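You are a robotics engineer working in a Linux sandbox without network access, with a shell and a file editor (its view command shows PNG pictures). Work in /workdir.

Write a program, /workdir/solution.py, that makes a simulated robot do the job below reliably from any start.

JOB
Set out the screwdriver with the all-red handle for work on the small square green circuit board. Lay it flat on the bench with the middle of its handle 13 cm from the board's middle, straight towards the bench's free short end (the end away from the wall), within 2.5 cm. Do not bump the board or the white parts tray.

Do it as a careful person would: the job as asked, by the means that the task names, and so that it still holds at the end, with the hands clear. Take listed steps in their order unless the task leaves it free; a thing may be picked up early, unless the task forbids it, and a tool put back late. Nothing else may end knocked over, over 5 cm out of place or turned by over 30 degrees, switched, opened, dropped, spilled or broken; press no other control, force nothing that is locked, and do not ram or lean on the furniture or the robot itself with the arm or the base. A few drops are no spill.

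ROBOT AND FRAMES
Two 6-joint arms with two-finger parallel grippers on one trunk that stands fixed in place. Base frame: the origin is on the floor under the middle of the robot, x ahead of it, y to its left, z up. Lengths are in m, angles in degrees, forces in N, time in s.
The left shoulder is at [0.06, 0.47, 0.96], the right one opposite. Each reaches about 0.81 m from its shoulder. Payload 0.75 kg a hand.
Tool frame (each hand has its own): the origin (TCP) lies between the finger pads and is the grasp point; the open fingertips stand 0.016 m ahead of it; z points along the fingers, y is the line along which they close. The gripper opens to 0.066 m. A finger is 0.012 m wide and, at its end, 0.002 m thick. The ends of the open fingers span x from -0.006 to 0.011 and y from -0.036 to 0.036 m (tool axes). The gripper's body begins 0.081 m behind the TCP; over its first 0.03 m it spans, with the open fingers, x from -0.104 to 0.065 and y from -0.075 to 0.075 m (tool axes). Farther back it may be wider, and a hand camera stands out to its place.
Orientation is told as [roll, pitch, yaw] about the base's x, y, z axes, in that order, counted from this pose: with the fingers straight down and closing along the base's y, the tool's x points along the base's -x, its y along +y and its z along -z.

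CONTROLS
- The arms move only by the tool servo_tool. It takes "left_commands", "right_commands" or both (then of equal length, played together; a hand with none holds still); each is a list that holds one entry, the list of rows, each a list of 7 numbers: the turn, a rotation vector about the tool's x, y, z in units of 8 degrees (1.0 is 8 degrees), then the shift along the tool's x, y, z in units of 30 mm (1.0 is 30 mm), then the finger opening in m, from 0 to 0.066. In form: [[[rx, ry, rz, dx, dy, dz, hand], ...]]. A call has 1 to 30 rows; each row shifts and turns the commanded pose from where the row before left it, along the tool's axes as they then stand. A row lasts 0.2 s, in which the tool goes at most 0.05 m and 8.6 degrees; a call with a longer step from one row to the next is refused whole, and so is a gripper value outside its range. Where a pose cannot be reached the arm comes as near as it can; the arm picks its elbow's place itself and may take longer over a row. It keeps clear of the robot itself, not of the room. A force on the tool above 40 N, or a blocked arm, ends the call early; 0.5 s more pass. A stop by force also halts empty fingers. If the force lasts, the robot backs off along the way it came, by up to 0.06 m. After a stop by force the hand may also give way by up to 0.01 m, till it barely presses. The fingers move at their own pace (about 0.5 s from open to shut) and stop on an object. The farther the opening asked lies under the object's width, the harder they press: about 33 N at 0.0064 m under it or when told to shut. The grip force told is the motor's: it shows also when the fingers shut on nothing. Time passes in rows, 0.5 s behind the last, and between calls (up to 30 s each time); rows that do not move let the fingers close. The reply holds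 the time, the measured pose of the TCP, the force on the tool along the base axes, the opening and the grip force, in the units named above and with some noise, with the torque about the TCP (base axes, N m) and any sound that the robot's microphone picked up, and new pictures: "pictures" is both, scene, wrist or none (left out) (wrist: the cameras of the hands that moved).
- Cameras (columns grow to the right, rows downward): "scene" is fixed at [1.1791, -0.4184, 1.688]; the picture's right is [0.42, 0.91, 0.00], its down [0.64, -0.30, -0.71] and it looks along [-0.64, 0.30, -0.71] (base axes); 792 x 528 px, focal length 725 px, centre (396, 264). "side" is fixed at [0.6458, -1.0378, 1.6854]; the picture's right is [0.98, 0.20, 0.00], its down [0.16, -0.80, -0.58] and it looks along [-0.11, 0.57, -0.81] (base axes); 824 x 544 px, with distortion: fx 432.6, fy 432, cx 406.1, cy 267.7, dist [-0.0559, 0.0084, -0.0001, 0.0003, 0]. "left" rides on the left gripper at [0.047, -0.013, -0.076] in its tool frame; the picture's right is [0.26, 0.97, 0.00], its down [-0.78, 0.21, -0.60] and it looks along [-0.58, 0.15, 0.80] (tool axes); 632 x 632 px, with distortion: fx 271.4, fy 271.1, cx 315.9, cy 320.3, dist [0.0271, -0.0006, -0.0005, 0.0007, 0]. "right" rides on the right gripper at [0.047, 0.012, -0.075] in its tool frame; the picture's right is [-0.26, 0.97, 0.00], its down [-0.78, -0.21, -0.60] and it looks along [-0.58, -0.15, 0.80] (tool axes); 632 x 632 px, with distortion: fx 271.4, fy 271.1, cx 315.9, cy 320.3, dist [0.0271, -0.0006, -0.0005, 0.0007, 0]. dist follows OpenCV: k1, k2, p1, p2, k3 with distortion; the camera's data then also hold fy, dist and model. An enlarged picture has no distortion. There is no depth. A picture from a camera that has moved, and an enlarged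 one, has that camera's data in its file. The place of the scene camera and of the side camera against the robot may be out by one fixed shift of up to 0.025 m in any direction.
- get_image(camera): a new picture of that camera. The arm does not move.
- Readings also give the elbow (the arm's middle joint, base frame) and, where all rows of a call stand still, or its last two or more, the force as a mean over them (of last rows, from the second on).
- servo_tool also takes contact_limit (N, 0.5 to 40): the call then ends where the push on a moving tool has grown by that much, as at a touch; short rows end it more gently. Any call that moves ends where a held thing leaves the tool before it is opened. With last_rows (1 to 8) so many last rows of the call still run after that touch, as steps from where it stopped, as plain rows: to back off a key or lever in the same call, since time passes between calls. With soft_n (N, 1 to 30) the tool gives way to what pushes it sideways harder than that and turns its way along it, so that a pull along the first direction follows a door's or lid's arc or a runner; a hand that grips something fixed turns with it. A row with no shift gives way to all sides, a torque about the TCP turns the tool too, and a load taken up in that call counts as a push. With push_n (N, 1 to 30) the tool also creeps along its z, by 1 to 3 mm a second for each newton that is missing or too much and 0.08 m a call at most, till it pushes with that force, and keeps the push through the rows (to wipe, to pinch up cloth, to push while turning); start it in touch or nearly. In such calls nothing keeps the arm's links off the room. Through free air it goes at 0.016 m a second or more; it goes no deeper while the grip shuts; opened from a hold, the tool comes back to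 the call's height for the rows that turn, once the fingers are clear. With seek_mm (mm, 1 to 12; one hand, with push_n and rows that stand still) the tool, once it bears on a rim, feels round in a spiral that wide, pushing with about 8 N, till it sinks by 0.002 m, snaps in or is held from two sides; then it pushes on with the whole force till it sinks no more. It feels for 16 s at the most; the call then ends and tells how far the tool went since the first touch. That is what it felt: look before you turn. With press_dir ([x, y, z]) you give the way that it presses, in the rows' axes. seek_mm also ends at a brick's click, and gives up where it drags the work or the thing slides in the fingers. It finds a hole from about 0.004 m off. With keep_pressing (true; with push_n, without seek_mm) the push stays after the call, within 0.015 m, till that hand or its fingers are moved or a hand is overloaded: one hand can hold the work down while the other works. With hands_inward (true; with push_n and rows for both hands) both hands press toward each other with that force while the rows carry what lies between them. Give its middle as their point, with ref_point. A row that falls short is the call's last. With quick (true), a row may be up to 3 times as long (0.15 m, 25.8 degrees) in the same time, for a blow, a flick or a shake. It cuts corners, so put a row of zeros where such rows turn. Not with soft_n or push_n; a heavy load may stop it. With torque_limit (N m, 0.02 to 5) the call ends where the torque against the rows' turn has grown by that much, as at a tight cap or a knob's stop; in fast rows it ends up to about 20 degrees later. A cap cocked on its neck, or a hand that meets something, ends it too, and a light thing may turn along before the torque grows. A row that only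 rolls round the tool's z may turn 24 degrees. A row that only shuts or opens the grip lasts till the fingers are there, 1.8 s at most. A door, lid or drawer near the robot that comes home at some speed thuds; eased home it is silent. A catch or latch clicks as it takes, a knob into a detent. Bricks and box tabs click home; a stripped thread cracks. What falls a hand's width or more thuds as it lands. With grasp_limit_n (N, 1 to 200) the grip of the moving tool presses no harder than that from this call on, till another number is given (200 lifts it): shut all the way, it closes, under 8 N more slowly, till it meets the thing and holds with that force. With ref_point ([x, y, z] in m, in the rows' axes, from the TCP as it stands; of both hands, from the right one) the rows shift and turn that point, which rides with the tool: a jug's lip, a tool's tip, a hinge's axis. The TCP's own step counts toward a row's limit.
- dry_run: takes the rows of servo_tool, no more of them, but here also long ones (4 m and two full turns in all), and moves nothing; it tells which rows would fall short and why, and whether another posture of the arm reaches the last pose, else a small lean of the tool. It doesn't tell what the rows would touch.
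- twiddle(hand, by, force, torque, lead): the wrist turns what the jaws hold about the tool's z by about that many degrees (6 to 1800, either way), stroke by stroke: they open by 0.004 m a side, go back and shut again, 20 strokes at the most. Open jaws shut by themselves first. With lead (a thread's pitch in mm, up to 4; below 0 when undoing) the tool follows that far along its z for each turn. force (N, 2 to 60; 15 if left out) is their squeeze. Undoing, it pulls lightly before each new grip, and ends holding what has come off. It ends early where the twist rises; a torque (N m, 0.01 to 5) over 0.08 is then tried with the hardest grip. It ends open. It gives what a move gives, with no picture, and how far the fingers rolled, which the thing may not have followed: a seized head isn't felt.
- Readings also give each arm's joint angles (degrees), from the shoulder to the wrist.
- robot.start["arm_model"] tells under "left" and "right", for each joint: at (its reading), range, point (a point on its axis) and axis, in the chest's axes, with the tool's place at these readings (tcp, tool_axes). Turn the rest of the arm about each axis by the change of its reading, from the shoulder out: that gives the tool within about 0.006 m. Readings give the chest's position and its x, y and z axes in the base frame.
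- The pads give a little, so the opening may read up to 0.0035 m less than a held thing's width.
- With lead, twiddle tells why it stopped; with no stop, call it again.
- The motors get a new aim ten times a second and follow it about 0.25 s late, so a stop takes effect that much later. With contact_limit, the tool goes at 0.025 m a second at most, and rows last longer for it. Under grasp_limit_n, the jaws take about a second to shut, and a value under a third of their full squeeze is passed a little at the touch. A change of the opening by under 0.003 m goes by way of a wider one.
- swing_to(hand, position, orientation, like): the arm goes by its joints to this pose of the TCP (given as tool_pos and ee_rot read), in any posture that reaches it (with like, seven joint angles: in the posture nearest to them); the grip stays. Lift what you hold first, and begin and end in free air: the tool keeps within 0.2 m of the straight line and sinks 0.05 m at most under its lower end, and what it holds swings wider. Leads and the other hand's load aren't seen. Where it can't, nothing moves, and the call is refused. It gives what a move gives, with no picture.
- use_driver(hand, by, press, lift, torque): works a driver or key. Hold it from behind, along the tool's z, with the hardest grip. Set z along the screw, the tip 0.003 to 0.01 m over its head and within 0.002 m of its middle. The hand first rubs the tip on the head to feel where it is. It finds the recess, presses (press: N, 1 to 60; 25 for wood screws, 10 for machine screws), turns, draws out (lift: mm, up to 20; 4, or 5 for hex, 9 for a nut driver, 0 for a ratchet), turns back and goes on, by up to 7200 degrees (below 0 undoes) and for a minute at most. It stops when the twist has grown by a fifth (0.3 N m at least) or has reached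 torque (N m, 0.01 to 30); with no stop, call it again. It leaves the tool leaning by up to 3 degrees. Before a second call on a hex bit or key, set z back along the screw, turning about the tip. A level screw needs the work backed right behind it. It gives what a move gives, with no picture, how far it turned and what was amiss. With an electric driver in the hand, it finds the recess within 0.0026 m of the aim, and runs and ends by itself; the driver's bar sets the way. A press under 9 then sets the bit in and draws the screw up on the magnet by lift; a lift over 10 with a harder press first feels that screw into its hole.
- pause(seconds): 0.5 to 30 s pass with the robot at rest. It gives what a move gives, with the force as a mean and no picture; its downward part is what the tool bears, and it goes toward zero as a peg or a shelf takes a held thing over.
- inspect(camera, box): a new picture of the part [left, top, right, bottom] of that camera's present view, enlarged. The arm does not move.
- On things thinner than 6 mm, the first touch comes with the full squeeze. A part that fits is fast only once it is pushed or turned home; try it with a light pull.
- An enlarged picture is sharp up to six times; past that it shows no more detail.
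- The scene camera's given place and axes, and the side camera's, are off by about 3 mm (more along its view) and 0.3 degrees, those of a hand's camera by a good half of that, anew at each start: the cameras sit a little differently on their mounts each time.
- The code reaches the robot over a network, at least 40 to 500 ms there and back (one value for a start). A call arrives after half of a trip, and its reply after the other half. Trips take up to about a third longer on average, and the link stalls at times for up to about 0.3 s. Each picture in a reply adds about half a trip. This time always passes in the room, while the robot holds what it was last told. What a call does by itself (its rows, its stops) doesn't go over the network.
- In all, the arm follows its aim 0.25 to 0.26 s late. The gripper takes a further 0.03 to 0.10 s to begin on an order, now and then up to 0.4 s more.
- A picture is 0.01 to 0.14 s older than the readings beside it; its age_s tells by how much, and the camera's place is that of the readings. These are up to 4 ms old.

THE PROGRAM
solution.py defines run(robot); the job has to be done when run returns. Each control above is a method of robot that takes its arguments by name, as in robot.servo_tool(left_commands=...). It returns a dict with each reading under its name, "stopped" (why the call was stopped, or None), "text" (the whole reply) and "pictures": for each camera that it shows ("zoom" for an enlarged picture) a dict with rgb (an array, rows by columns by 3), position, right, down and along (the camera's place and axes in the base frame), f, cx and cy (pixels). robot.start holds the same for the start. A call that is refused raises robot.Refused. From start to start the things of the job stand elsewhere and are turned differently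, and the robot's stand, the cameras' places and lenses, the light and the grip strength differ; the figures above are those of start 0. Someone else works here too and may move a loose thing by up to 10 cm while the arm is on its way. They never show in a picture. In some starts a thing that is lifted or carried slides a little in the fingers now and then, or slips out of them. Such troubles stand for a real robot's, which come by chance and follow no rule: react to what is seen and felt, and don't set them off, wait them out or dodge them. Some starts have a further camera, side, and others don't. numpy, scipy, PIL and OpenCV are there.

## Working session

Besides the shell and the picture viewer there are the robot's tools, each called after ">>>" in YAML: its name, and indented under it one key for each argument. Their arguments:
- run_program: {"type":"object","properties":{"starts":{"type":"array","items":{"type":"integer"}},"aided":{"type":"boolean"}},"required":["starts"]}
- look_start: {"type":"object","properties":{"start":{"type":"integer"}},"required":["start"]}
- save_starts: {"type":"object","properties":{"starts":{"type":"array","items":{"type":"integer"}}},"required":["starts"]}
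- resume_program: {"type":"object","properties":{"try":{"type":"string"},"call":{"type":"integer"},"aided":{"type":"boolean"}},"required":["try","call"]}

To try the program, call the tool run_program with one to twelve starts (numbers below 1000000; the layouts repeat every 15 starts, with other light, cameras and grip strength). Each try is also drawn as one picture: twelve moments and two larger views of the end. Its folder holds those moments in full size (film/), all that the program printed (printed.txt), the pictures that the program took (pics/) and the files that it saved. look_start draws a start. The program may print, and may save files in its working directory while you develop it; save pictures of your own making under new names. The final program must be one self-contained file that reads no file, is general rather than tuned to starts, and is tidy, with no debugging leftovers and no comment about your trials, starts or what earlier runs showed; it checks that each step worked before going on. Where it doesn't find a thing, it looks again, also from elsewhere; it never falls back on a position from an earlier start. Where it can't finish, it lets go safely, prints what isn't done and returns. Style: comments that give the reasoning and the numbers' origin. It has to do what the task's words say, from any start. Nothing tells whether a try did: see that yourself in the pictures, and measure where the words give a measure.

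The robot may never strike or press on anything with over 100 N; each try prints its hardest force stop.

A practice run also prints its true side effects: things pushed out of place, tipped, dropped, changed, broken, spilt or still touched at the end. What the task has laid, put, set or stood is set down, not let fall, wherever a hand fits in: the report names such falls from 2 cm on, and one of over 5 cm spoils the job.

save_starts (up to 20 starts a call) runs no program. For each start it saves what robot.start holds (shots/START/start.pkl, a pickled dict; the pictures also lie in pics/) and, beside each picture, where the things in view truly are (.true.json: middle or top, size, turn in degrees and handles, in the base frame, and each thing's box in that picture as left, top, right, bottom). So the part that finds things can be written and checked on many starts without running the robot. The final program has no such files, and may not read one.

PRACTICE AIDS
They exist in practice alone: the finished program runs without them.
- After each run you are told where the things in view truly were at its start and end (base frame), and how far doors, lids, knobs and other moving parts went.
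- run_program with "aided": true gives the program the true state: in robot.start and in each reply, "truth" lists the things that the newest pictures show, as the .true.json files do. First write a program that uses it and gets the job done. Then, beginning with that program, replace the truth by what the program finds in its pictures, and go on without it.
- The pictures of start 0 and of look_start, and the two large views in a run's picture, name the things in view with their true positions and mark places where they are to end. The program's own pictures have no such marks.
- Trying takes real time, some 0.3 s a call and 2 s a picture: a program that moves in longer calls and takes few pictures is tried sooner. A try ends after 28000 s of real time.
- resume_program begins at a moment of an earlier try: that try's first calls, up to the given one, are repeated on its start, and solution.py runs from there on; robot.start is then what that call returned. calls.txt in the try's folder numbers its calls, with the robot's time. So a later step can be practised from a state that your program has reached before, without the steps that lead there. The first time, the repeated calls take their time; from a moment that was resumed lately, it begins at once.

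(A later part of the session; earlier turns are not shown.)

>>> run_program:
  starts: [18,20,21,22,23,31]
  aided: true

```text
start 18: the program ran to its end; ended at 64 s after 40 calls; force stops 0; side effects: none; picture: runs/009_start18/film.png
truly, at the start (base frame, m): red screwdriver middle [0.585, 0.114, 0.792], turned -180.0 degrees; bare bench edge top [0.425, -0.28, 0.78], turned 90.0 degrees; power board middle [0.375, -0.145, 0.784], turned 90.0 degrees; white parts tray middle [0.707, 0.017, 0.797], turned 70.0 degrees; orange left-turning propeller middle [0.626, -0.1, 0.783], turned -171.0 degrees; orange right-turning propeller middle [0.611, -0.242, 0.783], turned -134.0 degrees; capacitor middle [0.621, -0.351, 0.79], turned -170.0 degrees
truly, at the end (base frame, m): red screwdriver middle [0.355, 0.008, 0.792], turned 130.0 degrees; bare bench edge top [0.425, -0.28, 0.78], turned 90.0 degrees; power board middle [0.375, -0.145, 0.784], turned 90.0 degrees; white parts tray middle [0.707, 0.017, 0.797], turned 70.0 degrees
truly, parts that move: beeper switch turns from -16 (shut) to 16 (open) degrees: -16 at the start, -16 to -16 on the way, -16 at the end
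Done: the handle's middle lies 1 mm from the goal.

start 20: the program ran to its end; ended at 100 s after 58 calls; force stops 0; side effects: none; picture: runs/009_start20/film.png
truly, at the start (base frame, m): red screwdriver middle [0.55, -0.032, 0.792], turned -180.0 degrees; bare bench edge top [0.425, -0.38, 0.78], turned 90.0 degrees; power board middle [0.41, -0.323, 0.784], turned 90.0 degrees; white parts tray middle [0.708, -0.041, 0.797], turned -57.0 degrees; orange right-turning propeller middle [0.611, -0.342, 0.783], turned -134.0 degrees; capacitor middle [0.621, -0.451, 0.79], turned -170.0 degrees; orange left-turning propeller middle [0.626, -0.2, 0.783], turned -171.0 degrees; spare battery connector middle [0.663, -0.453, 0.784], turned 131.0 degrees; purple battery plug middle [0.689, -0.451, 0.784], turned 96.0 degrees; green left-turning propeller middle [0.715, -0.292, 0.783], turned 152.0 degrees; purple standoff middle [0.705, -0.454, 0.783], turned 90.0 degrees; battery lead middle [0.676, -0.511, 0.79]; battery lead middle [0.683, -0.511, 0.79]; arm switch middle [0.824, -0.28, 0.854], turned to -16.0 degrees (shut -16.0, open 16.0); purple flight battery middle [0.67, -0.595, 0.795], turned -92.0 degrees; transmitter model wheel middle [0.828, -0.222, 0.847], turned to -0.0 degrees (shut 0.0, open 360.0)
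truly, at the end (base frame, m): red screwdriver middle [0.384, -0.185, 0.792], turned 160.0 degrees; bare bench edge top [0.425, -0.38, 0.78], turned 90.0 degrees; power board middle [0.41, -0.323, 0.784], turned 90.0 degrees; white parts tray middle [0.708, -0.041, 0.797], turned -57.0 degrees
truly, parts that move: arm switch turns from -16 (shut) to 16 (open) degrees: -16 at the start, -16 to -16 on the way, -16 at the end; transmitter model wheel turns from 0 (shut) to 360 (open) degrees: -0 at the start, -0 to -0 on the way, -0 at the end; beeper switch turns from -16 (shut) to 16 (open) degrees: -16 at the start, -16 to -16 on the way, -16 at the end; pitch stick turns from 0 (shut) to 24 (open) degrees: -0.1 at the start, -0.1 to -0.1 on the way, -0.1 at the end; roll stick turns from 0 (shut) to 22 (open) degrees: -0 at the start, -0 to -0 on the way, -0 at the end; transmitter select key slides from 0 (shut) to 1 (open) mm: -0 at the start, -0 to -0 on the way, -0 at the end
Setback: the hand's camera has lost the screwdriver.
Done: the handle's middle lies 4 mm from the goal.

start 21: the program ran to its end; ended at 79 s after 44 calls; force stops 0; side effects: none; picture: runs/009_start21/film.png
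truly, at the start (base frame, m): red screwdriver middle [0.554, 0.154, 0.792], turned -180.0 degrees; bare bench edge top [0.425, -0.28, 0.78], turned 90.0 degrees; power board middle [0.417, -0.216, 0.784], turned 90.0 degrees; white parts tray middle [0.728, 0.042, 0.797], turned -9.0 degrees; orange left-turning propeller middle [0.626, -0.1, 0.783], turned -171.0 degrees; orange right-turning propeller middle [0.611, -0.242, 0.783], turned -134.0 degrees; capacitor middle [0.621, -0.351, 0.79], turned -170.0 degrees
truly, at the end (base frame, m): red screwdriver middle [0.397, -0.068, 0.792], turned 129.0 degrees; bare bench edge top [0.425, -0.28, 0.78], turned 90.0 degrees; power board middle [0.417, -0.216, 0.784], turned 90.0 degrees; white parts tray middle [0.728, 0.042, 0.797], turned -9.0 degrees
truly, parts that move: beeper switch turns from -16 (shut) to 16 (open) degrees: -16 at the start, -16 to -16 on the way, -16 at the end; transmitter model wheel turns from 0 (shut) to 360 (open) degrees: -0 at the start, -0 to -0 on the way, -0 at the end; transmitter select key slides from 0 (shut) to 1 (open) mm: -0 at the start, -0 to -0 on the way, -0 at the end
Done: the handle's middle lies 5 mm from the goal.

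start 22: the program ran to its end; ended at 100 s after 55 calls; force stops 0; side effects: none; picture: runs/009_start22/film.png
truly, at the start (base frame, m): red screwdriver middle [0.602, 0.075, 0.792], turned -180.0 degrees; bare bench edge top [0.475, -0.38, 0.78], turned 90.0 degrees; power board middle [0.442, -0.227, 0.784], turned 90.0 degrees; white parts tray middle [0.769, -0.016, 0.797], turned -8.0 degrees
truly, at the end (base frame, m): red screwdriver middle [0.407, -0.106, 0.792], turned -160.0 degrees; bare bench edge top [0.475, -0.38, 0.78], turned 90.0 degrees; power board middle [0.442, -0.227, 0.784], turned 90.0 degrees; white parts tray middle [0.769, -0.016, 0.797], turned -8.0 degrees
truly, parts that move: beeper switch turns from -16 (shut) to 16 (open) degrees: -16 at the start, -16 to -16 on the way, -16 at the end; transmitter model wheel turns from 0 (shut) to 360 (open) degrees: -0 at the start, -0 to -0 on the way, -0 at the end; pitch stick turns from 0 (shut) to 24 (open) degrees: -0.1 at the start, -0.1 to -0.1 on the way, -0.1 at the end; roll stick turns from 0 (shut) to 22 (open) degrees: -0 at the start, -0 to -0 on the way, -0 at the end
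Setback: the hand's camera has lost the screwdriver.
Done: the handle's middle lies 5 mm from the goal.

start 23: the program ran to its end; ended at 84 s after 43 calls; force stops 0; side effects: none; picture: runs/009_start23/film.png
truly, at the start (base frame, m): red screwdriver middle [0.61, 0.074, 0.792], turned -180.0 degrees; bare bench edge top [0.475, -0.33, 0.78], turned 90.0 degrees; power board middle [0.489, -0.124, 0.784], turned 90.0 degrees; white parts tray middle [0.786, -0.001, 0.797], turned 180.0 degrees; orange left-turning propeller middle [0.676, -0.15, 0.783], turned -171.0 degrees
truly, at the end (base frame, m): red screwdriver middle [0.456, 0.011, 0.792], turned 179.0 degrees; bare bench edge top [0.475, -0.33, 0.78], turned 90.0 degrees; power board middle [0.489, -0.124, 0.784], turned 90.0 degrees; white parts tray middle [0.786, -0.001, 0.797], turned 180.0 degrees
truly, parts that move: beeper switch turns from -16 (shut) to 16 (open) degrees: -16 at the start, -16 to -16 on the way, -16 at the end; transmitter model wheel turns from 0 (shut) to 360 (open) degrees: -0 at the start, -0 to -0 on the way, -0 at the end; pitch stick turns from 0 (shut) to 24 (open) degrees: -0.1 at the start, -0.1 to -0.1 on the way, -0.1 at the end
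Done: the handle's middle lies 5 mm from the goal.

start 31: the program ran to its end; ended at 78 s after 42 calls; force stops 0; side effects: none; picture: runs/009_start31/film.png
truly, at the start (base frame, m): red screwdriver middle [0.643, -0.146, 0.792], turned -180.0 degrees; bare bench edge top [0.425, -0.43, 0.78], turned 90.0 degrees; power board middle [0.385, -0.178, 0.784], turned 90.0 degrees; white parts tray middle [0.715, -0.082, 0.797], turned -81.0 degrees; orange left-turning propeller middle [0.626, -0.25, 0.783], turned -171.0 degrees; orange right-turning propeller middle [0.611, -0.392, 0.783], turned -134.0 degrees; capacitor middle [0.621, -0.501, 0.79], turned -170.0 degrees; green left-turning propeller middle [0.715, -0.342, 0.783], turned 152.0 degrees; spare battery connector middle [0.663, -0.503, 0.784], turned 131.0 degrees; purple battery plug middle [0.689, -0.501, 0.784], turned 96.0 degrees; purple standoff middle [0.705, -0.504, 0.783], turned 90.0 degrees; beeper switch middle [0.818, -0.214, 0.854], turned to -16.0 degrees (shut -16.0, open 16.0); arm switch middle [0.824, -0.33, 0.854], turned to -16.0 degrees (shut -16.0, open 16.0); transmitter model wheel middle [0.828, -0.272, 0.847], turned to -0.0 degrees (shut 0.0, open 360.0); battery lead middle [0.676, -0.561, 0.79]
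truly, at the end (base frame, m): red screwdriver middle [0.36, -0.029, 0.792], turned 140.0 degrees; bare bench edge top [0.425, -0.43, 0.78], turned 90.0 degrees; power board middle [0.385, -0.178, 0.784], turned 90.0 degrees; white parts tray middle [0.715, -0.082, 0.797], turned -81.0 degrees
truly, parts that move: beeper switch turns from -16 (shut) to 16 (open) degrees: -16 at the start, -16 to -16 on the way, -16 at the end; arm switch turns from -16 (shut) to 16 (open) degrees: -16 at the start, -16 to -16 on the way, -16 at the end; transmitter model wheel turns from 0 (shut) to 360 (open) degrees: -0 at the start, -0 to -0 on the way, -0 at the end; pitch stick turns from 0 (shut) to 24 (open) degrees: -0.1 at the start, -0.1 to -0.1 on the way, -0.1 at the end; roll stick turns from 0 (shut) to 22 (open) degrees: -0 at the start, -0 to -0 on the way, -0 at the end; transmitter select key slides from 0 (shut) to 1 (open) mm: -0 at the start, -0 to -0 on the way, -0 at the end; transmitter back key slides from 0 (shut) to 1 (open) mm: -0 at the start, -0 to -0 on the way, -0 at the end; transmitter cal key slides from 0 (shut) to 1 (open) mm: -0 at the start, -0 to -0 on the way, -0 at the end
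Done: the handle's middle lies 0 mm from the goal.
```

```bash
cd /workdir && ls && ls runs | tail -20 && cat build.sh && wc -l src/* && cat src/a_head.py && cat src/e_job.py
```

```text
__pycache__
bd.py
build.sh
exp1.py
fr.py
kin.py
lay.py
lib.py
mont.py
pics
prof.py
px.pkl
rp.py
runs
shots
solution.py
src
src_v1
start0
summ.py
t1.py
t2.py
t3.py
t4.py
t5.py
t6.py
t7.py
t8.py
t9.py
v1.py
vis.py
003_start2
003_start3
003_start5
003_start7
003_start8
003_start9
006_start0
006_start7
007_start0
007_start2
007_start5
008_start18
008_start19
008_start20
009_start18
009_start20
009_start21
009_start22
009_start23
009_start31
#!/bin/bash
cd /workdir
cat src/a_head.py src/b_vision.py > vis.py
cat src/a_head.py src/b_vision.py src/c_arm.py src/d_plan.py src/e_job.py > lib.py
if [ "$1" = final ]; then cp lib.py solution.py; else cat lib.py src/z_debug.py > solution.py; fi
python3 -m py_compile solution.py
   58 src/a_head.py
  456 src/b_vision.py
  187 src/c_arm.py
  177 src/d_plan.py
  276 src/e_job.py
   57 src/x_exp.py
   64 src/z_debug.py
 1275 total
"""Lay the red screwdriver on the bench, 13 cm from the green board towards the free end.

The fixed cameras tell where the things lie relative to each other; their unknown shift
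drops out of such differences. The hand's camera tells where the handle lies relative to
the fingers, whatever the joint readings say. The job is a loop: look, move the
screwdriver, look again, until it is measured to lie at the goal.
Lengths are in m and angles in degrees unless a name says otherwise.
"""
from dataclasses import dataclass, replace
from functools import partial
from itertools import product

import cv2
import numpy as np
from scipy import ndimage
from scipy.optimize import least_squares, minimize
from scipy.spatial.transform import Rotation

# ---- The job ----
GOAL_DISTANCE = 0.13
GOAL_TOLERANCE = 0.025

# ---- The things, measured in enlarged pictures ----
BENCH_Z = 0.78  # first guess only: the handle's apparent size corrects it for each camera
# The handle is a body of revolution: (place on its axis from its middle, radius), from
# the collar, where the shaft comes out, to the butt.
HANDLE_PROFILE = np.array([(-40, 4.0), (-37.5, 9.2), (-32, 10.3), (-20, 9.0), (-4, 11.4),
                           (0, 11.7), (30, 11.7), (36, 10.5), (40, 7.3)]) / 1000
HANDLE_RADIUS = 0.0117
SHAFT_TIP = -0.099  # on the same axis
BOARD_SIDE = 0.05
BOARD_TOP = 0.007
TRAY_SIZE = (0.09, 0.056)
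TRAY_TOP = 0.034

UP = np.array([0.0, 0.0, 1.0])


def unit(v):
    return v / np.linalg.norm(v, axis=-1, keepdims=True)


def heading(degrees):
    return np.array([np.cos(np.radians(degrees)), np.sin(np.radians(degrees)), 0.0])


def yaw_of(v):
    return np.degrees(np.arctan2(v[1], v[0]))


def turn(axis, degrees):
    return Rotation.from_rotvec(np.radians(degrees) * np.asarray(axis, float)).as_matrix()


def flat_distance(a, b):
    return np.linalg.norm((a - b)[..., :2], axis=-1)


# ======================================== The job ========================================

WORK_AREA = np.array([0.55, 0.0, BENCH_Z])  # all that the arms reach lies within 0.6 of it
FOLDED = np.array([0.0, -30, 100, 0, 110, 0])  # joint angles that draw the hand in and up
# The measurement errs by up to 0.007, so a measured 0.014 is safely within the tolerance.
GOOD_ENOUGH = 0.014
ROUNDS = 15


class Look:
    """One camera at one moment: a whole picture to search in, enlarged ones to measure in."""

    def __init__(self, robot, camera):
        self.robot, self.camera = robot, camera
        self.view = View(robot.get_image(camera=camera)["pictures"][camera])

    def enlarged(self, point):
        """The picture around point, 0.16 m high; more than six times shows no more."""
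        size = self.view.size * np.clip(0.16 / self.view.pixel_size(point) / self.view.size[1], 1 / 6, 1)
        corner = np.clip(self.view.project(point) - size / 2, 0, self.view.size - size)
        box = [int(round(v)) for v in (*corner, *(corner + size))]
        return View(self.robot.inspect(camera=self.camera, box=box)["pictures"]["zoom"])

    def board(self, centre=WORK_AREA, half=0.6):
        for guess in board_candidates(self.view, centre, half, 0.002):
            board = find_board(self.enlarged(guess.middle), guess.middle, 0.06)
            if board:
                return board
        return None

    def handle(self, height):
        """The handle, lying anywhere within reach on a bench of that height."""
        # A silhouette holds only while the slant of the view does: for a third of the distance.
        tile = 0.3 if self.view.position[2] - height > 0.6 else 0.15
        guesses = []
        for x, y in product(np.arange(tile / 2 - 0.3, 0.3, tile), np.arange(tile / 2 - 0.6, 0.6, tile)):
            centre = np.array([WORK_AREA[0] + x, y, height + HANDLE_RADIUS])
            if self.view.inside(self.view.project(centre), -tile / self.view.pixel_size(centre)):
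                guesses += handle_candidates(self.view, centre, tile / 2 + 0.004)
        for guess in sorted(guesses, key=lambda guess: -guess.score)[:7]:
            handle = find_handle(self.enlarged(guess.middle), guess.middle, 0.04, 0.001, 0.3)
            if handle:
                return handle
        return None

    def trays(self, centre, half):
        return tray_candidates(self.view, centre, half, 0.002)


class Job:
    def __init__(self, robot):
        self.robot = robot
        self.arms = [Arm(robot, side) for side in ("left", "right")]
        self.cameras = [name for name in ("scene", "side") if name in robot.start["pictures"]]
        # Every whole picture so far; the bench stands still, so any of them may show its ends.
        self.views = {name: [View(picture)] for name, picture in robot.start["pictures"].items()}
        self.bench = None
        self.doubts = 0  # setbacks since the last good grip; each moves the survey to another viewpoint
        self.rest = {arm.side: self.resting_places(arm) for arm in self.arms}

    def look(self, camera):
        look = Look(self.robot, camera)
        self.views[camera].append(look.view)
        return look

    # ---- Looking ----

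    def resting_places(self, arm):
        """Folded postures, the one that hides least of the work area from the cameras first.

        The arm turns outward by 30 degrees at most, since the wall may be near.
        """
        spots = WORK_AREA + np.array(list(product((-0.17, 0, 0.12), np.linspace(-0.3, 0.2, 6), (0,))))

        def hidden(joints):
            tool, points, _ = arm.chain(joints)
            links = np.linspace(points[1:5], [*points[2:5], tool.position], 6).reshape(-1, 3)
            share = abs(joints[0]) / 1000
            for weight, camera in zip((2, 1), self.cameras):
                eye = self.views[camera][0].position
                off = np.linalg.norm(np.cross(links[:, None] - eye, unit(spots - eye)), axis=-1)
                share += weight * ramp(off.min(0), 0.13, 0.06).mean()
            return share

        return sorted((FOLDED + np.eye(6)[0] * by for by in (0, 40, 80, -30)), key=hidden)

    def look_past_arms(self, camera):
        """A look with the arms in their next best resting places."""
        for places in self.rest.values():
            places.append(places.pop(0))
        self.clear_hands()
        return self.look(camera)

    def look_from_hand(self, arm, aside, yaw):
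        """Leaning by 20 degrees, a hand's camera has the work area in the half above its fingers."""
        self.clear_hands()
        sign = np.sign(arm.shoulder[1])
        arm.move(Pose(np.array([0.38, sign * aside, BENCH_Z + 0.25]),
                      turn(UP, sign * yaw) @ turn((0, 1, 0), -20) @ FINGERS_DOWN), step=0.04)
        return self.look(arm.side)

    def looks(self):
        """Looks from the fixed cameras, again with the arms elsewhere, and from the hands."""
        ways = [partial(look, camera) for look in (self.look, self.look_past_arms)
                for camera in self.cameras]
        ways += [partial(self.look_from_hand, arm, *place)
                 for place in ((0.1, 0), (0.14, -25), (0.05, -15)) for arm in self.arms]
        for k in range(len(ways)):
            yield ways[(k + max(self.doubts, 0)) % len(ways)]()
            self.clear_hands()

    def find_bench(self, point):
        """The near edge, the way inward and the way to the free end, or None while in doubt."""
        edges = (find_near_edge(view, point) for name in self.cameras for view in self.views[name][::-1])
        edge, inward = next(filter(None, edges), (None, None))
        if edge is None:
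            return None
        along = np.cross(UP, inward)
        left, right = (sum(open_end_length(view, edge, inward, way) for views in self.views.values()
                           for view in views) for way in (along, -along))
        if abs(left - right) < max(0.1, min(left, right)):
            return None
        return edge, inward, np.sign(left - right) * along

    def survey(self):
        """The layout and the camera that showed it. One camera must show both board and handle."""
        missing, tray = "the board", None
        for look in self.looks():
            board = look.board()
            if board is None:
                continue
            self.bench = self.bench or self.find_bench(board.middle)
            handle = look.handle(board.middle[2])
            if handle:
                # Parts of other pale things score up to 0.85.
                between = np.r_[(handle.middle + board.middle)[:2] / 2, board.middle[2]]
                tray = next((box for box in look.trays(between, 0.4) if box.score > 0.85), tray)
            if handle and self.bench:
                layout = Layout(handle, board, tray, *self.bench)
                if tray or layout.miss < GOOD_ENOUGH:
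                    self.clear_hands()
                    return layout, look.camera
            missing = ("the screwdriver" if handle is None else
                       "the bench's free end" if self.bench is None else "the tray")
        raise Setback(f"no camera shows {missing}")

    def refreshed(self, layout, camera):
        """The layout itself, or a new one if a new look shows the board or the tray moved."""
        for name in sorted(self.cameras, key=lambda name: name != camera):
            look = Look(self.robot, name)
            # Two fixed cameras differ by up to 0.012, a hand's camera from them by up to 0.05.
            least = 0.008 if name == camera else 0.016 if camera in self.cameras else 0.055
            trays = look.trays(layout.tray.middle, 0.18)
            stays = any(flat_distance(box.middle, layout.tray.middle) < least for box in trays[:2])
            if trays and trays[0].score > 0.92 and not stays:
                layout = replace(layout, tray=trays[0])
            board = look.board(layout.board.middle, 0.18)
            if board:
                # The height is known already; that is surer than the board's apparent size.
                board.middle = look.view.on_plane(look.view.project(board.middle), layout.board.middle[2])
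                moved = flat_distance(board.middle, layout.board.middle) > least
                return replace(layout, board=board) if moved else layout
        return layout

    def hand_view(self, arm):
        return Look(self.robot, arm.side).view

    # ---- Handling ----

    def pick_up(self, arm, grip, layout, camera):
        """Close in on the handle by the hand's camera, grip it and lift it.

        Returns the handle, and the shift from the layout's frame to that of the arm's readings.
        """
        expected = replace(layout.handle, middle=np.r_[layout.handle.middle[:2], BENCH_Z + HANDLE_RADIUS])
        arm.settle(approach(grip.pose(expected))[0], step=0.04)
        layout = self.refreshed(layout, camera)
        if crowding(layout, approach(grip.pose(layout.handle))) == np.inf:
            raise Setback("something has been put in the hand's way")
        handle = find_handle(self.hand_view(arm), expected.middle, 0.06, 0.012, 4)
        # The fixed camera's shift and the readings' error add up to 0.045 and 8 degrees at most.
        if (handle is None or flat_distance(handle.middle, expected.middle) > 0.045
                or handle.axis @ expected.axis < np.cos(np.radians(14))):
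            raise Setback("the screwdriver is not where it was seen")
        arm.opening = GRIP_OPENING
        for distance in APPROACH[1:]:
            arm.settle(backed_off(grip.pose(handle), distance), step=max(distance / 4, 0.006))
            handle = fit_handle(self.hand_view(arm), handle, 0.006, 4)
            if handle.score < 0.5:
                raise Setback("the hand's camera has lost the screwdriver")
        shift = handle.middle - layout.handle.middle
        arm.move(grip.pose(handle), step=0.004, free=False)
        arm.set_fingers(0.0)
        if not 0.016 < arm.width < 0.03:
            raise Setback("the fingers did not close on the handle")
        self.doubts = -1  # whatever goes wrong from here on is no fault of the viewpoint
        gripped = arm.pose
        arm.settle(gripped.shifted(CARRY_HEIGHT * UP), step=0.008)
        return self.in_hand(arm, carried(handle, gripped, arm.pose)), shift

    def in_hand(self, arm, expected):
        """Where the held handle is now; it may have slid in the fingers."""
        if arm.width < 0.016:
            raise Setback("the handle has slipped out of the fingers")
        seen = fit_handle(self.hand_view(arm), expected, 0.005, 6)
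        return seen if seen.score > 0.55 else expected

    def carry(self, arm, handle, layout, camera, shift):
        """Take the handle to above the goal, which moves if the board is moved meanwhile."""
        layout = self.refreshed(layout, camera)
        for _ in range(4):
            start = arm.pose
            way = plan_carry(arm, start, arm.joints, handle, layout.shifted(shift))[1]
            if way is None:
                raise Setback("there is no free way to the goal with this grip")
            arm.move(*way, step=0.012)
            expected = carried(handle, start, arm.pose)
            handle, before = self.in_hand(arm, expected), layout
            layout = self.refreshed(layout, camera)
            if layout is before:
                # Make up for a slide in the fingers, but not for how far the arm trails.
                return way[-1].shifted((expected.middle - handle.middle) * [1, 1, 0])
        raise Setback("the things on the bench keep being moved")

    def lay_down(self, arm, above):
        """Lower the screwdriver until the bench holds the hand back, and let go.

        The force readings are mostly friction, but the soft arm shows a touch plainly: it
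        stays above its target. Staying 5 mm more than in free air, it presses with about 5 N.
        """
        free_lag = np.inf
        for depth in np.arange(0.008, CARRY_HEIGHT + 0.04, 0.004):
            target = above.shifted(-depth * UP)
            arm.move(target, step=0.004, free=False)
            lag = arm.pose.position[2] - target.position[2]
            free_lag = min(free_lag, lag, 0.006)
            if lag - free_lag > 0.005:
                break
        arm.send([arm.aim.shifted((lag - free_lag - 0.002) * UP)])  # or the hand would drop on opening
        arm.set_fingers(GRIP_OPENING)

    def clear_hands(self):
        """Lay down what a hand still holds, and fold both arms away."""
        for arm in self.arms:
            if arm.opening == 0 and arm.width > 0.003:
                self.lay_down(arm, arm.pose.shifted(0.008 * UP))
            if arm.pose.position[2] < BENCH_Z + 0.09:
                arm.move(backed_off(arm.pose, 0.09), step=0.012, free=False)
            if np.abs(arm.joints - self.rest[arm.side][0]).max() > 5:
                arm.swing(self.rest[arm.side][0])
            if arm.opening < WIDE_OPEN - 0.003:
                arm.set_fingers(WIDE_OPEN)

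    def move_screwdriver(self, layout, camera):
        arm, grip = plan_grip(self.arms, layout)
        handle, shift = self.pick_up(arm, grip, layout, camera)
        self.lay_down(arm, self.carry(arm, handle, layout, camera, shift))


def run(robot):
    job = Job(robot)
    for rounds_left in range(ROUNDS, -1, -1):
        try:
            job.clear_hands()
            layout, camera = job.survey()
            state = f"the handle's middle lies {layout.miss * 1000:.0f} mm from the goal"
            if layout.miss < (GOOD_ENOUGH if rounds_left else GOAL_TOLERANCE):
                print(f"Done: {state}.")
                return
            if rounds_left:
                job.move_screwdriver(layout, camera)
        except (Setback, robot.Refused) as setback:
            job.doubts += 1
            state = str(setback)
            print(f"Setback: {state}.")
    print(f"Not done: the screwdriver is not set out; {state}.")
```

```bash
cd /workdir && cat runs/009_start20/log.txt | cut -c1-260 | head -80; echo ------; cat runs/009_start22/log.txt | cut -c1-260 | head -80
```

```text
   6 board scene 0.96 [ 395.4 -329.8  777.6] (0.7s)
   6 handle scene 1.00 [569.  -36.  790.5] yaw -0.3 tilt -0.2 true [579.5 -32.  792. ] -180.0 0 (3.2s)
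   6 survey miss 238.7 way 90.0 tray 0.96 [696.2 -42.9 777.6] (6.7s)
   6 plan_grip right Grip(way=1, pitch=40, roll=8, along=-0.004) st 0.558 (0.3s)
  18 move err [-1.5 -0.3 -1.7] F 22 w 0.0663 (0.0s)
  18 board scene 0.96 [ 395.  -330.1  777.1] (0.2s)
     hand find 0.88 [575.3 -21.8 790.3] yaw -1.0 tilt 0.1  true [579.5 -32.  792. ] -180.0 0
  22 move err [-5.9  3.7  0.1] F 25 w 0.0439 (0.0s)
  24 move err [-1.8  1.2 -0.7] F 26 w 0.0439 (0.0s)
     hand fit 1.00 [575.7 -25.1 789.9] yaw -0.7 tilt 0.1  true [579.5 -32.  792. ] -180.0 0
  26 move err [ 0.1  0.6 -0.7] F 26 w 0.0439 (0.0s)
     hand fit 0.34 [566.  -24.6 793.9] yaw 4.9 tilt 1.8  true [510.5 -19.5 792. ] 179.0 0
Setback: the hand's camera has lost the screwdriver.
  29 move err [-1.1 -1.4 -3.4] F 24 w 0.0439 (0.0s)
  35 board side 0.96 [ 384.9 -322.6  787. ] (0.7s)
  35 handle side 0.57 [488.2 -18.1 799.1] yaw -1.3 tilt -0.3 true [510.5 -19.5 792. ] 179.0 0 (3.8s)
  35 survey miss 202.8 way 90.0 tray 1.00 [686.5 -42.4 787. ] (7.3s)
  35 plan_grip right Grip(way=1, pitch=35, roll=0, along=-0.004) st 0.550 (0.7s)
  48 move err [ 2.1 -1.3 -0.4] F 24 w 0.0657 (0.0s)
  48 board side 0.92 [ 388.9 -322.8  790.6] (0.3s)
     hand find 0.95 [503.1  -8.  787.5] yaw -1.9 tilt -1.0  true [510.5 -19.5 792. ] 179.0 0
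  52 move err [-3.2  4.  -0.1] F 23 w 0.0442 (0.0s)
  54 move err [-3.3 -1.5 -5.5] F 23 w 0.0442 (0.0s)
  55 move err [-0.7  1.7  1.5] F 8 w 0.0442 (0.0s)
     hand fit 0.94 [504.9 -11.3 788. ] yaw -1.9 tilt -0.4  true [510.5 -19.5 792. ] 179.0 0
  58 move err [ 0.5 -1.1 -0.6] F 27 w 0.0442 (0.0s)
     hand fit 0.98 [505.4 -13.7 788.2] yaw -2.2 tilt -0.3  true [510.5 -19.5 792. ] 179.0 0
  60 move err [ 0.6 -1.2  0.4] F 27 w 0.0442 (0.0s)
     hand fit 0.91 [505.7 -15.1 788.5] yaw -2.1 tilt -0.2  true [510.5 -19.5 792. ] 179.0 0
  62 move err [0.4 1.3 0.1] F 28 w 0.0442 (0.0s)
  66 move err [1.9 0.7 4.8] F 22 w 0.0253 (0.0s)
  68 move err [ 0.2  0.4 -0.5] F 34 w 0.0253 (0.0s)
     hand fit 0.83 [506.  -12.2 813.1] yaw -2.2 tilt -0.6  true [510.5 -16.5 816. ] 179.0 0
  68 board side 0.91 [ 391.9 -322.9  793.1] (0.2s)
  74 move err [3.  2.9 2.4] F 19 w 0.0253 (0.0s)
     hand fit 0.86 [ 405.4 -185.2  816.2] yaw -19.6 tilt -0.5  true [ 412.7 -190.1  820. ] 160.0 2
  74 board side 0.91 [ 393.2 -323.   794.1] (0.2s)
  77 move err [-1.1 -0.1 -3.3] F 6 w 0.0253 (0.0s)
  79 move err [-0.4 -0.9 -3.7] F 7 w 0.0253 (0.0s)
  80 move err [-0.7 -1.5 -1.2] F 7 w 0.0253 (0.0s)
  81 move err [-0.3 -1.4 -3.8] F 6 w 0.0253 (0.0s)
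  82 move err [ 0.3 -0.4 -0.4] F 6 w 0.0253 (0.0s)
  84 move err [ 0.5 -1.   0.2] F 16 w 0.0253 (0.0s)
  85 move err [ 1.3 -0.7  3.5] F 21 w 0.0253 (0.0s)
  90 move err [1.3 3.1 2. ] F 12 w 0.0444 (0.0s)
  98 board scene 0.96 [ 395.1 -330.1  777.2] (0.7s)
  98 handle scene 1.00 [ 399.3 -200.2  789.8] yaw -20.7 tilt -0.2 true [ 411.7 -195.1  792. ] 160.0 0 (2.6s)
  98 survey miss 4.4 way 90.0 tray 0.97 [697.2 -43.2 777.2] (5.4s)
Done: the handle's middle lies 4 mm from the goal.
------
   6 board scene 0.96 [ 434.7 -201.8  780.4] (0.5s)
   6 handle scene 0.97 [629.2 100.8 792.5] yaw -0.0 tilt -0.3 true [631.5  75.  792. ] -180.0 0 (3.1s)
   6 survey miss 259.6 way 89.8 tray 1.00 [765.9   7.5 780.4] (6.3s)
   6 plan_grip left Grip(way=1, pitch=44, roll=0, along=-0.004) st 0.564 (0.3s)
  18 move err [ -1.5   9.3 -11.4] F 19 w 0.0659 (0.0s)
  19 move err [-0.   5.  -7.5] F 20 w 0.0659 (0.0s)
  21 move err [ 0.1  1.4 -4.7] F 8 w 0.0659 (0.0s)
  21 board scene 0.96 [ 435.1 -201.9  780.8] (0.3s)
     hand find 0.97 [640.3  78.2 794.2] yaw -2.2 tilt 1.5  true [631.5  75.  792. ] -180.0 0
  26 move err [-0.6 -0.4 -5.5] F 24 w 0.0441 (0.0s)
  27 move err [ -4.    4.  -10.9] F 19 w 0.0441 (0.0s)
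  29 move err [ 0.7  1.6 -0.2] F 9 w 0.0441 (0.0s)
     hand fit 0.00 [640.3  78.2 794.2] yaw -2.2 tilt 1.5  true [614.9   0.6 792. ] -161.0 0
Setback: the hand's camera has lost the screwdriver.
  32 move err [-1.7  1.4 -5.4] F 22 w 0.0441 (0.0s)
  38 board side 0.96 [ 435.2 -223.1  782.6] (0.7s)
  38 handle side 1.00 [612.8   7.3 795.5] yaw 18.3 tilt -0.3 true [614.9   0.6 792. ] -161.0 0 (3.9s)
  38 survey miss 203.5 way 89.8 tray 1.00 [766.  -11.9 782.6] (7.3s)
  38 plan_grip right Grip(way=1, pitch=48, roll=8, along=-0.012) st 0.576 (0.6s)
  50 move err [-0.2 -0.9 -0.9] F 18 w 0.0660 (0.0s)
  50 board side 0.96 [ 434.5 -223.9  781.8] (0.3s)
     hand find 0.90 [622.5 -15.  785.1] yaw 16.7 tilt -1.0  true [614.9   0.6 792. ] -161.0 0
  55 move err [-6.8  6.2 -1.6] F 19 w 0.0440 (0.0s)
  57 move err [-1.1  2.   0.3] F 20 w 0.0440 (0.0s)
     hand fit 0.92 [624.4 -15.3 787.3] yaw 16.5 tilt -1.1  true [614.9   0.6 792. ] -161.0 0
  60 move err [-1.7  1.5 -0.3] F 23 w 0.0440 (0.0s)
     hand fit 0.86 [624.6 -14.9 788. ] yaw 16.5 tilt -1.4  true [614.9   0.6 792. ] -161.0 0
  62 move err [-0.8  1.8  0.2] F 26 w 0.0440 (0.0s)
     hand fit 0.65 [624.3 -14.3 788.3] yaw 16.7 tilt -1.9  true [614.9   0.6 792. ] -161.0 0
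  64 move err [ 0.6 -0.7  0.5] F 24 w 0.0440 (0.0s)
  67 move err [ 1.1 -0.4  0.9] F 29 w 0.0250 (0.0s)
     hand fit 0.77 [626.5 -16.5 814.3] yaw 17.2 tilt -2.0  true [617.9  -2.4 818. ] -161.0 0
  67 board side 0.78 [ 431.  -228.4  777.2] (0.3s)
  74 move err [-1.6  3.5 -1.4] F 16 w 0.0250 (0.0s)
     hand fit 0.68 [ 445.6 -111.   810.8] yaw 18.0 tilt -2.1  true [433.5 -94.4 812. ] -159.0 2
  74 board side 0.91 [ 437.2 -221.   785.1] (0.2s)
  77 move err [-0.3  0.6 -1.1] F 5 w 0.0250 (0.0s)
  79 move err [ 0.1 -1.2 -1.9] F 6 w 0.0250 (0.0s)
  80 move err [ 0.5  1.1 -0.1] F 13 w 0.0250 (0.0s)
  81 move err [-0.8  1.1 -0.1] F 6 w 0.0250 (0.0s)
  83 move err [0.1 1.4 3.2] F 14 w 0.0250 (0.0s)
  88 move err [ 0.3 -0.9 -0.3] F 15 w 0.0441 (0.0s)
  96 board scene 0.96 [ 434.9 -201.8  780.7] (0.7s)
  96 handle scene 0.98 [430.7 -69.6 792.9] yaw 19.7 tilt -0.2 true [434.7 -95.9 792. ] -160.0 0 (3.3s)
  96 survey miss 5.3 way 89.8 tray 1.00 [766.8   8.3 780.7] (6.2s)
Done: the handle's middle lies 5 mm from the goal.
```

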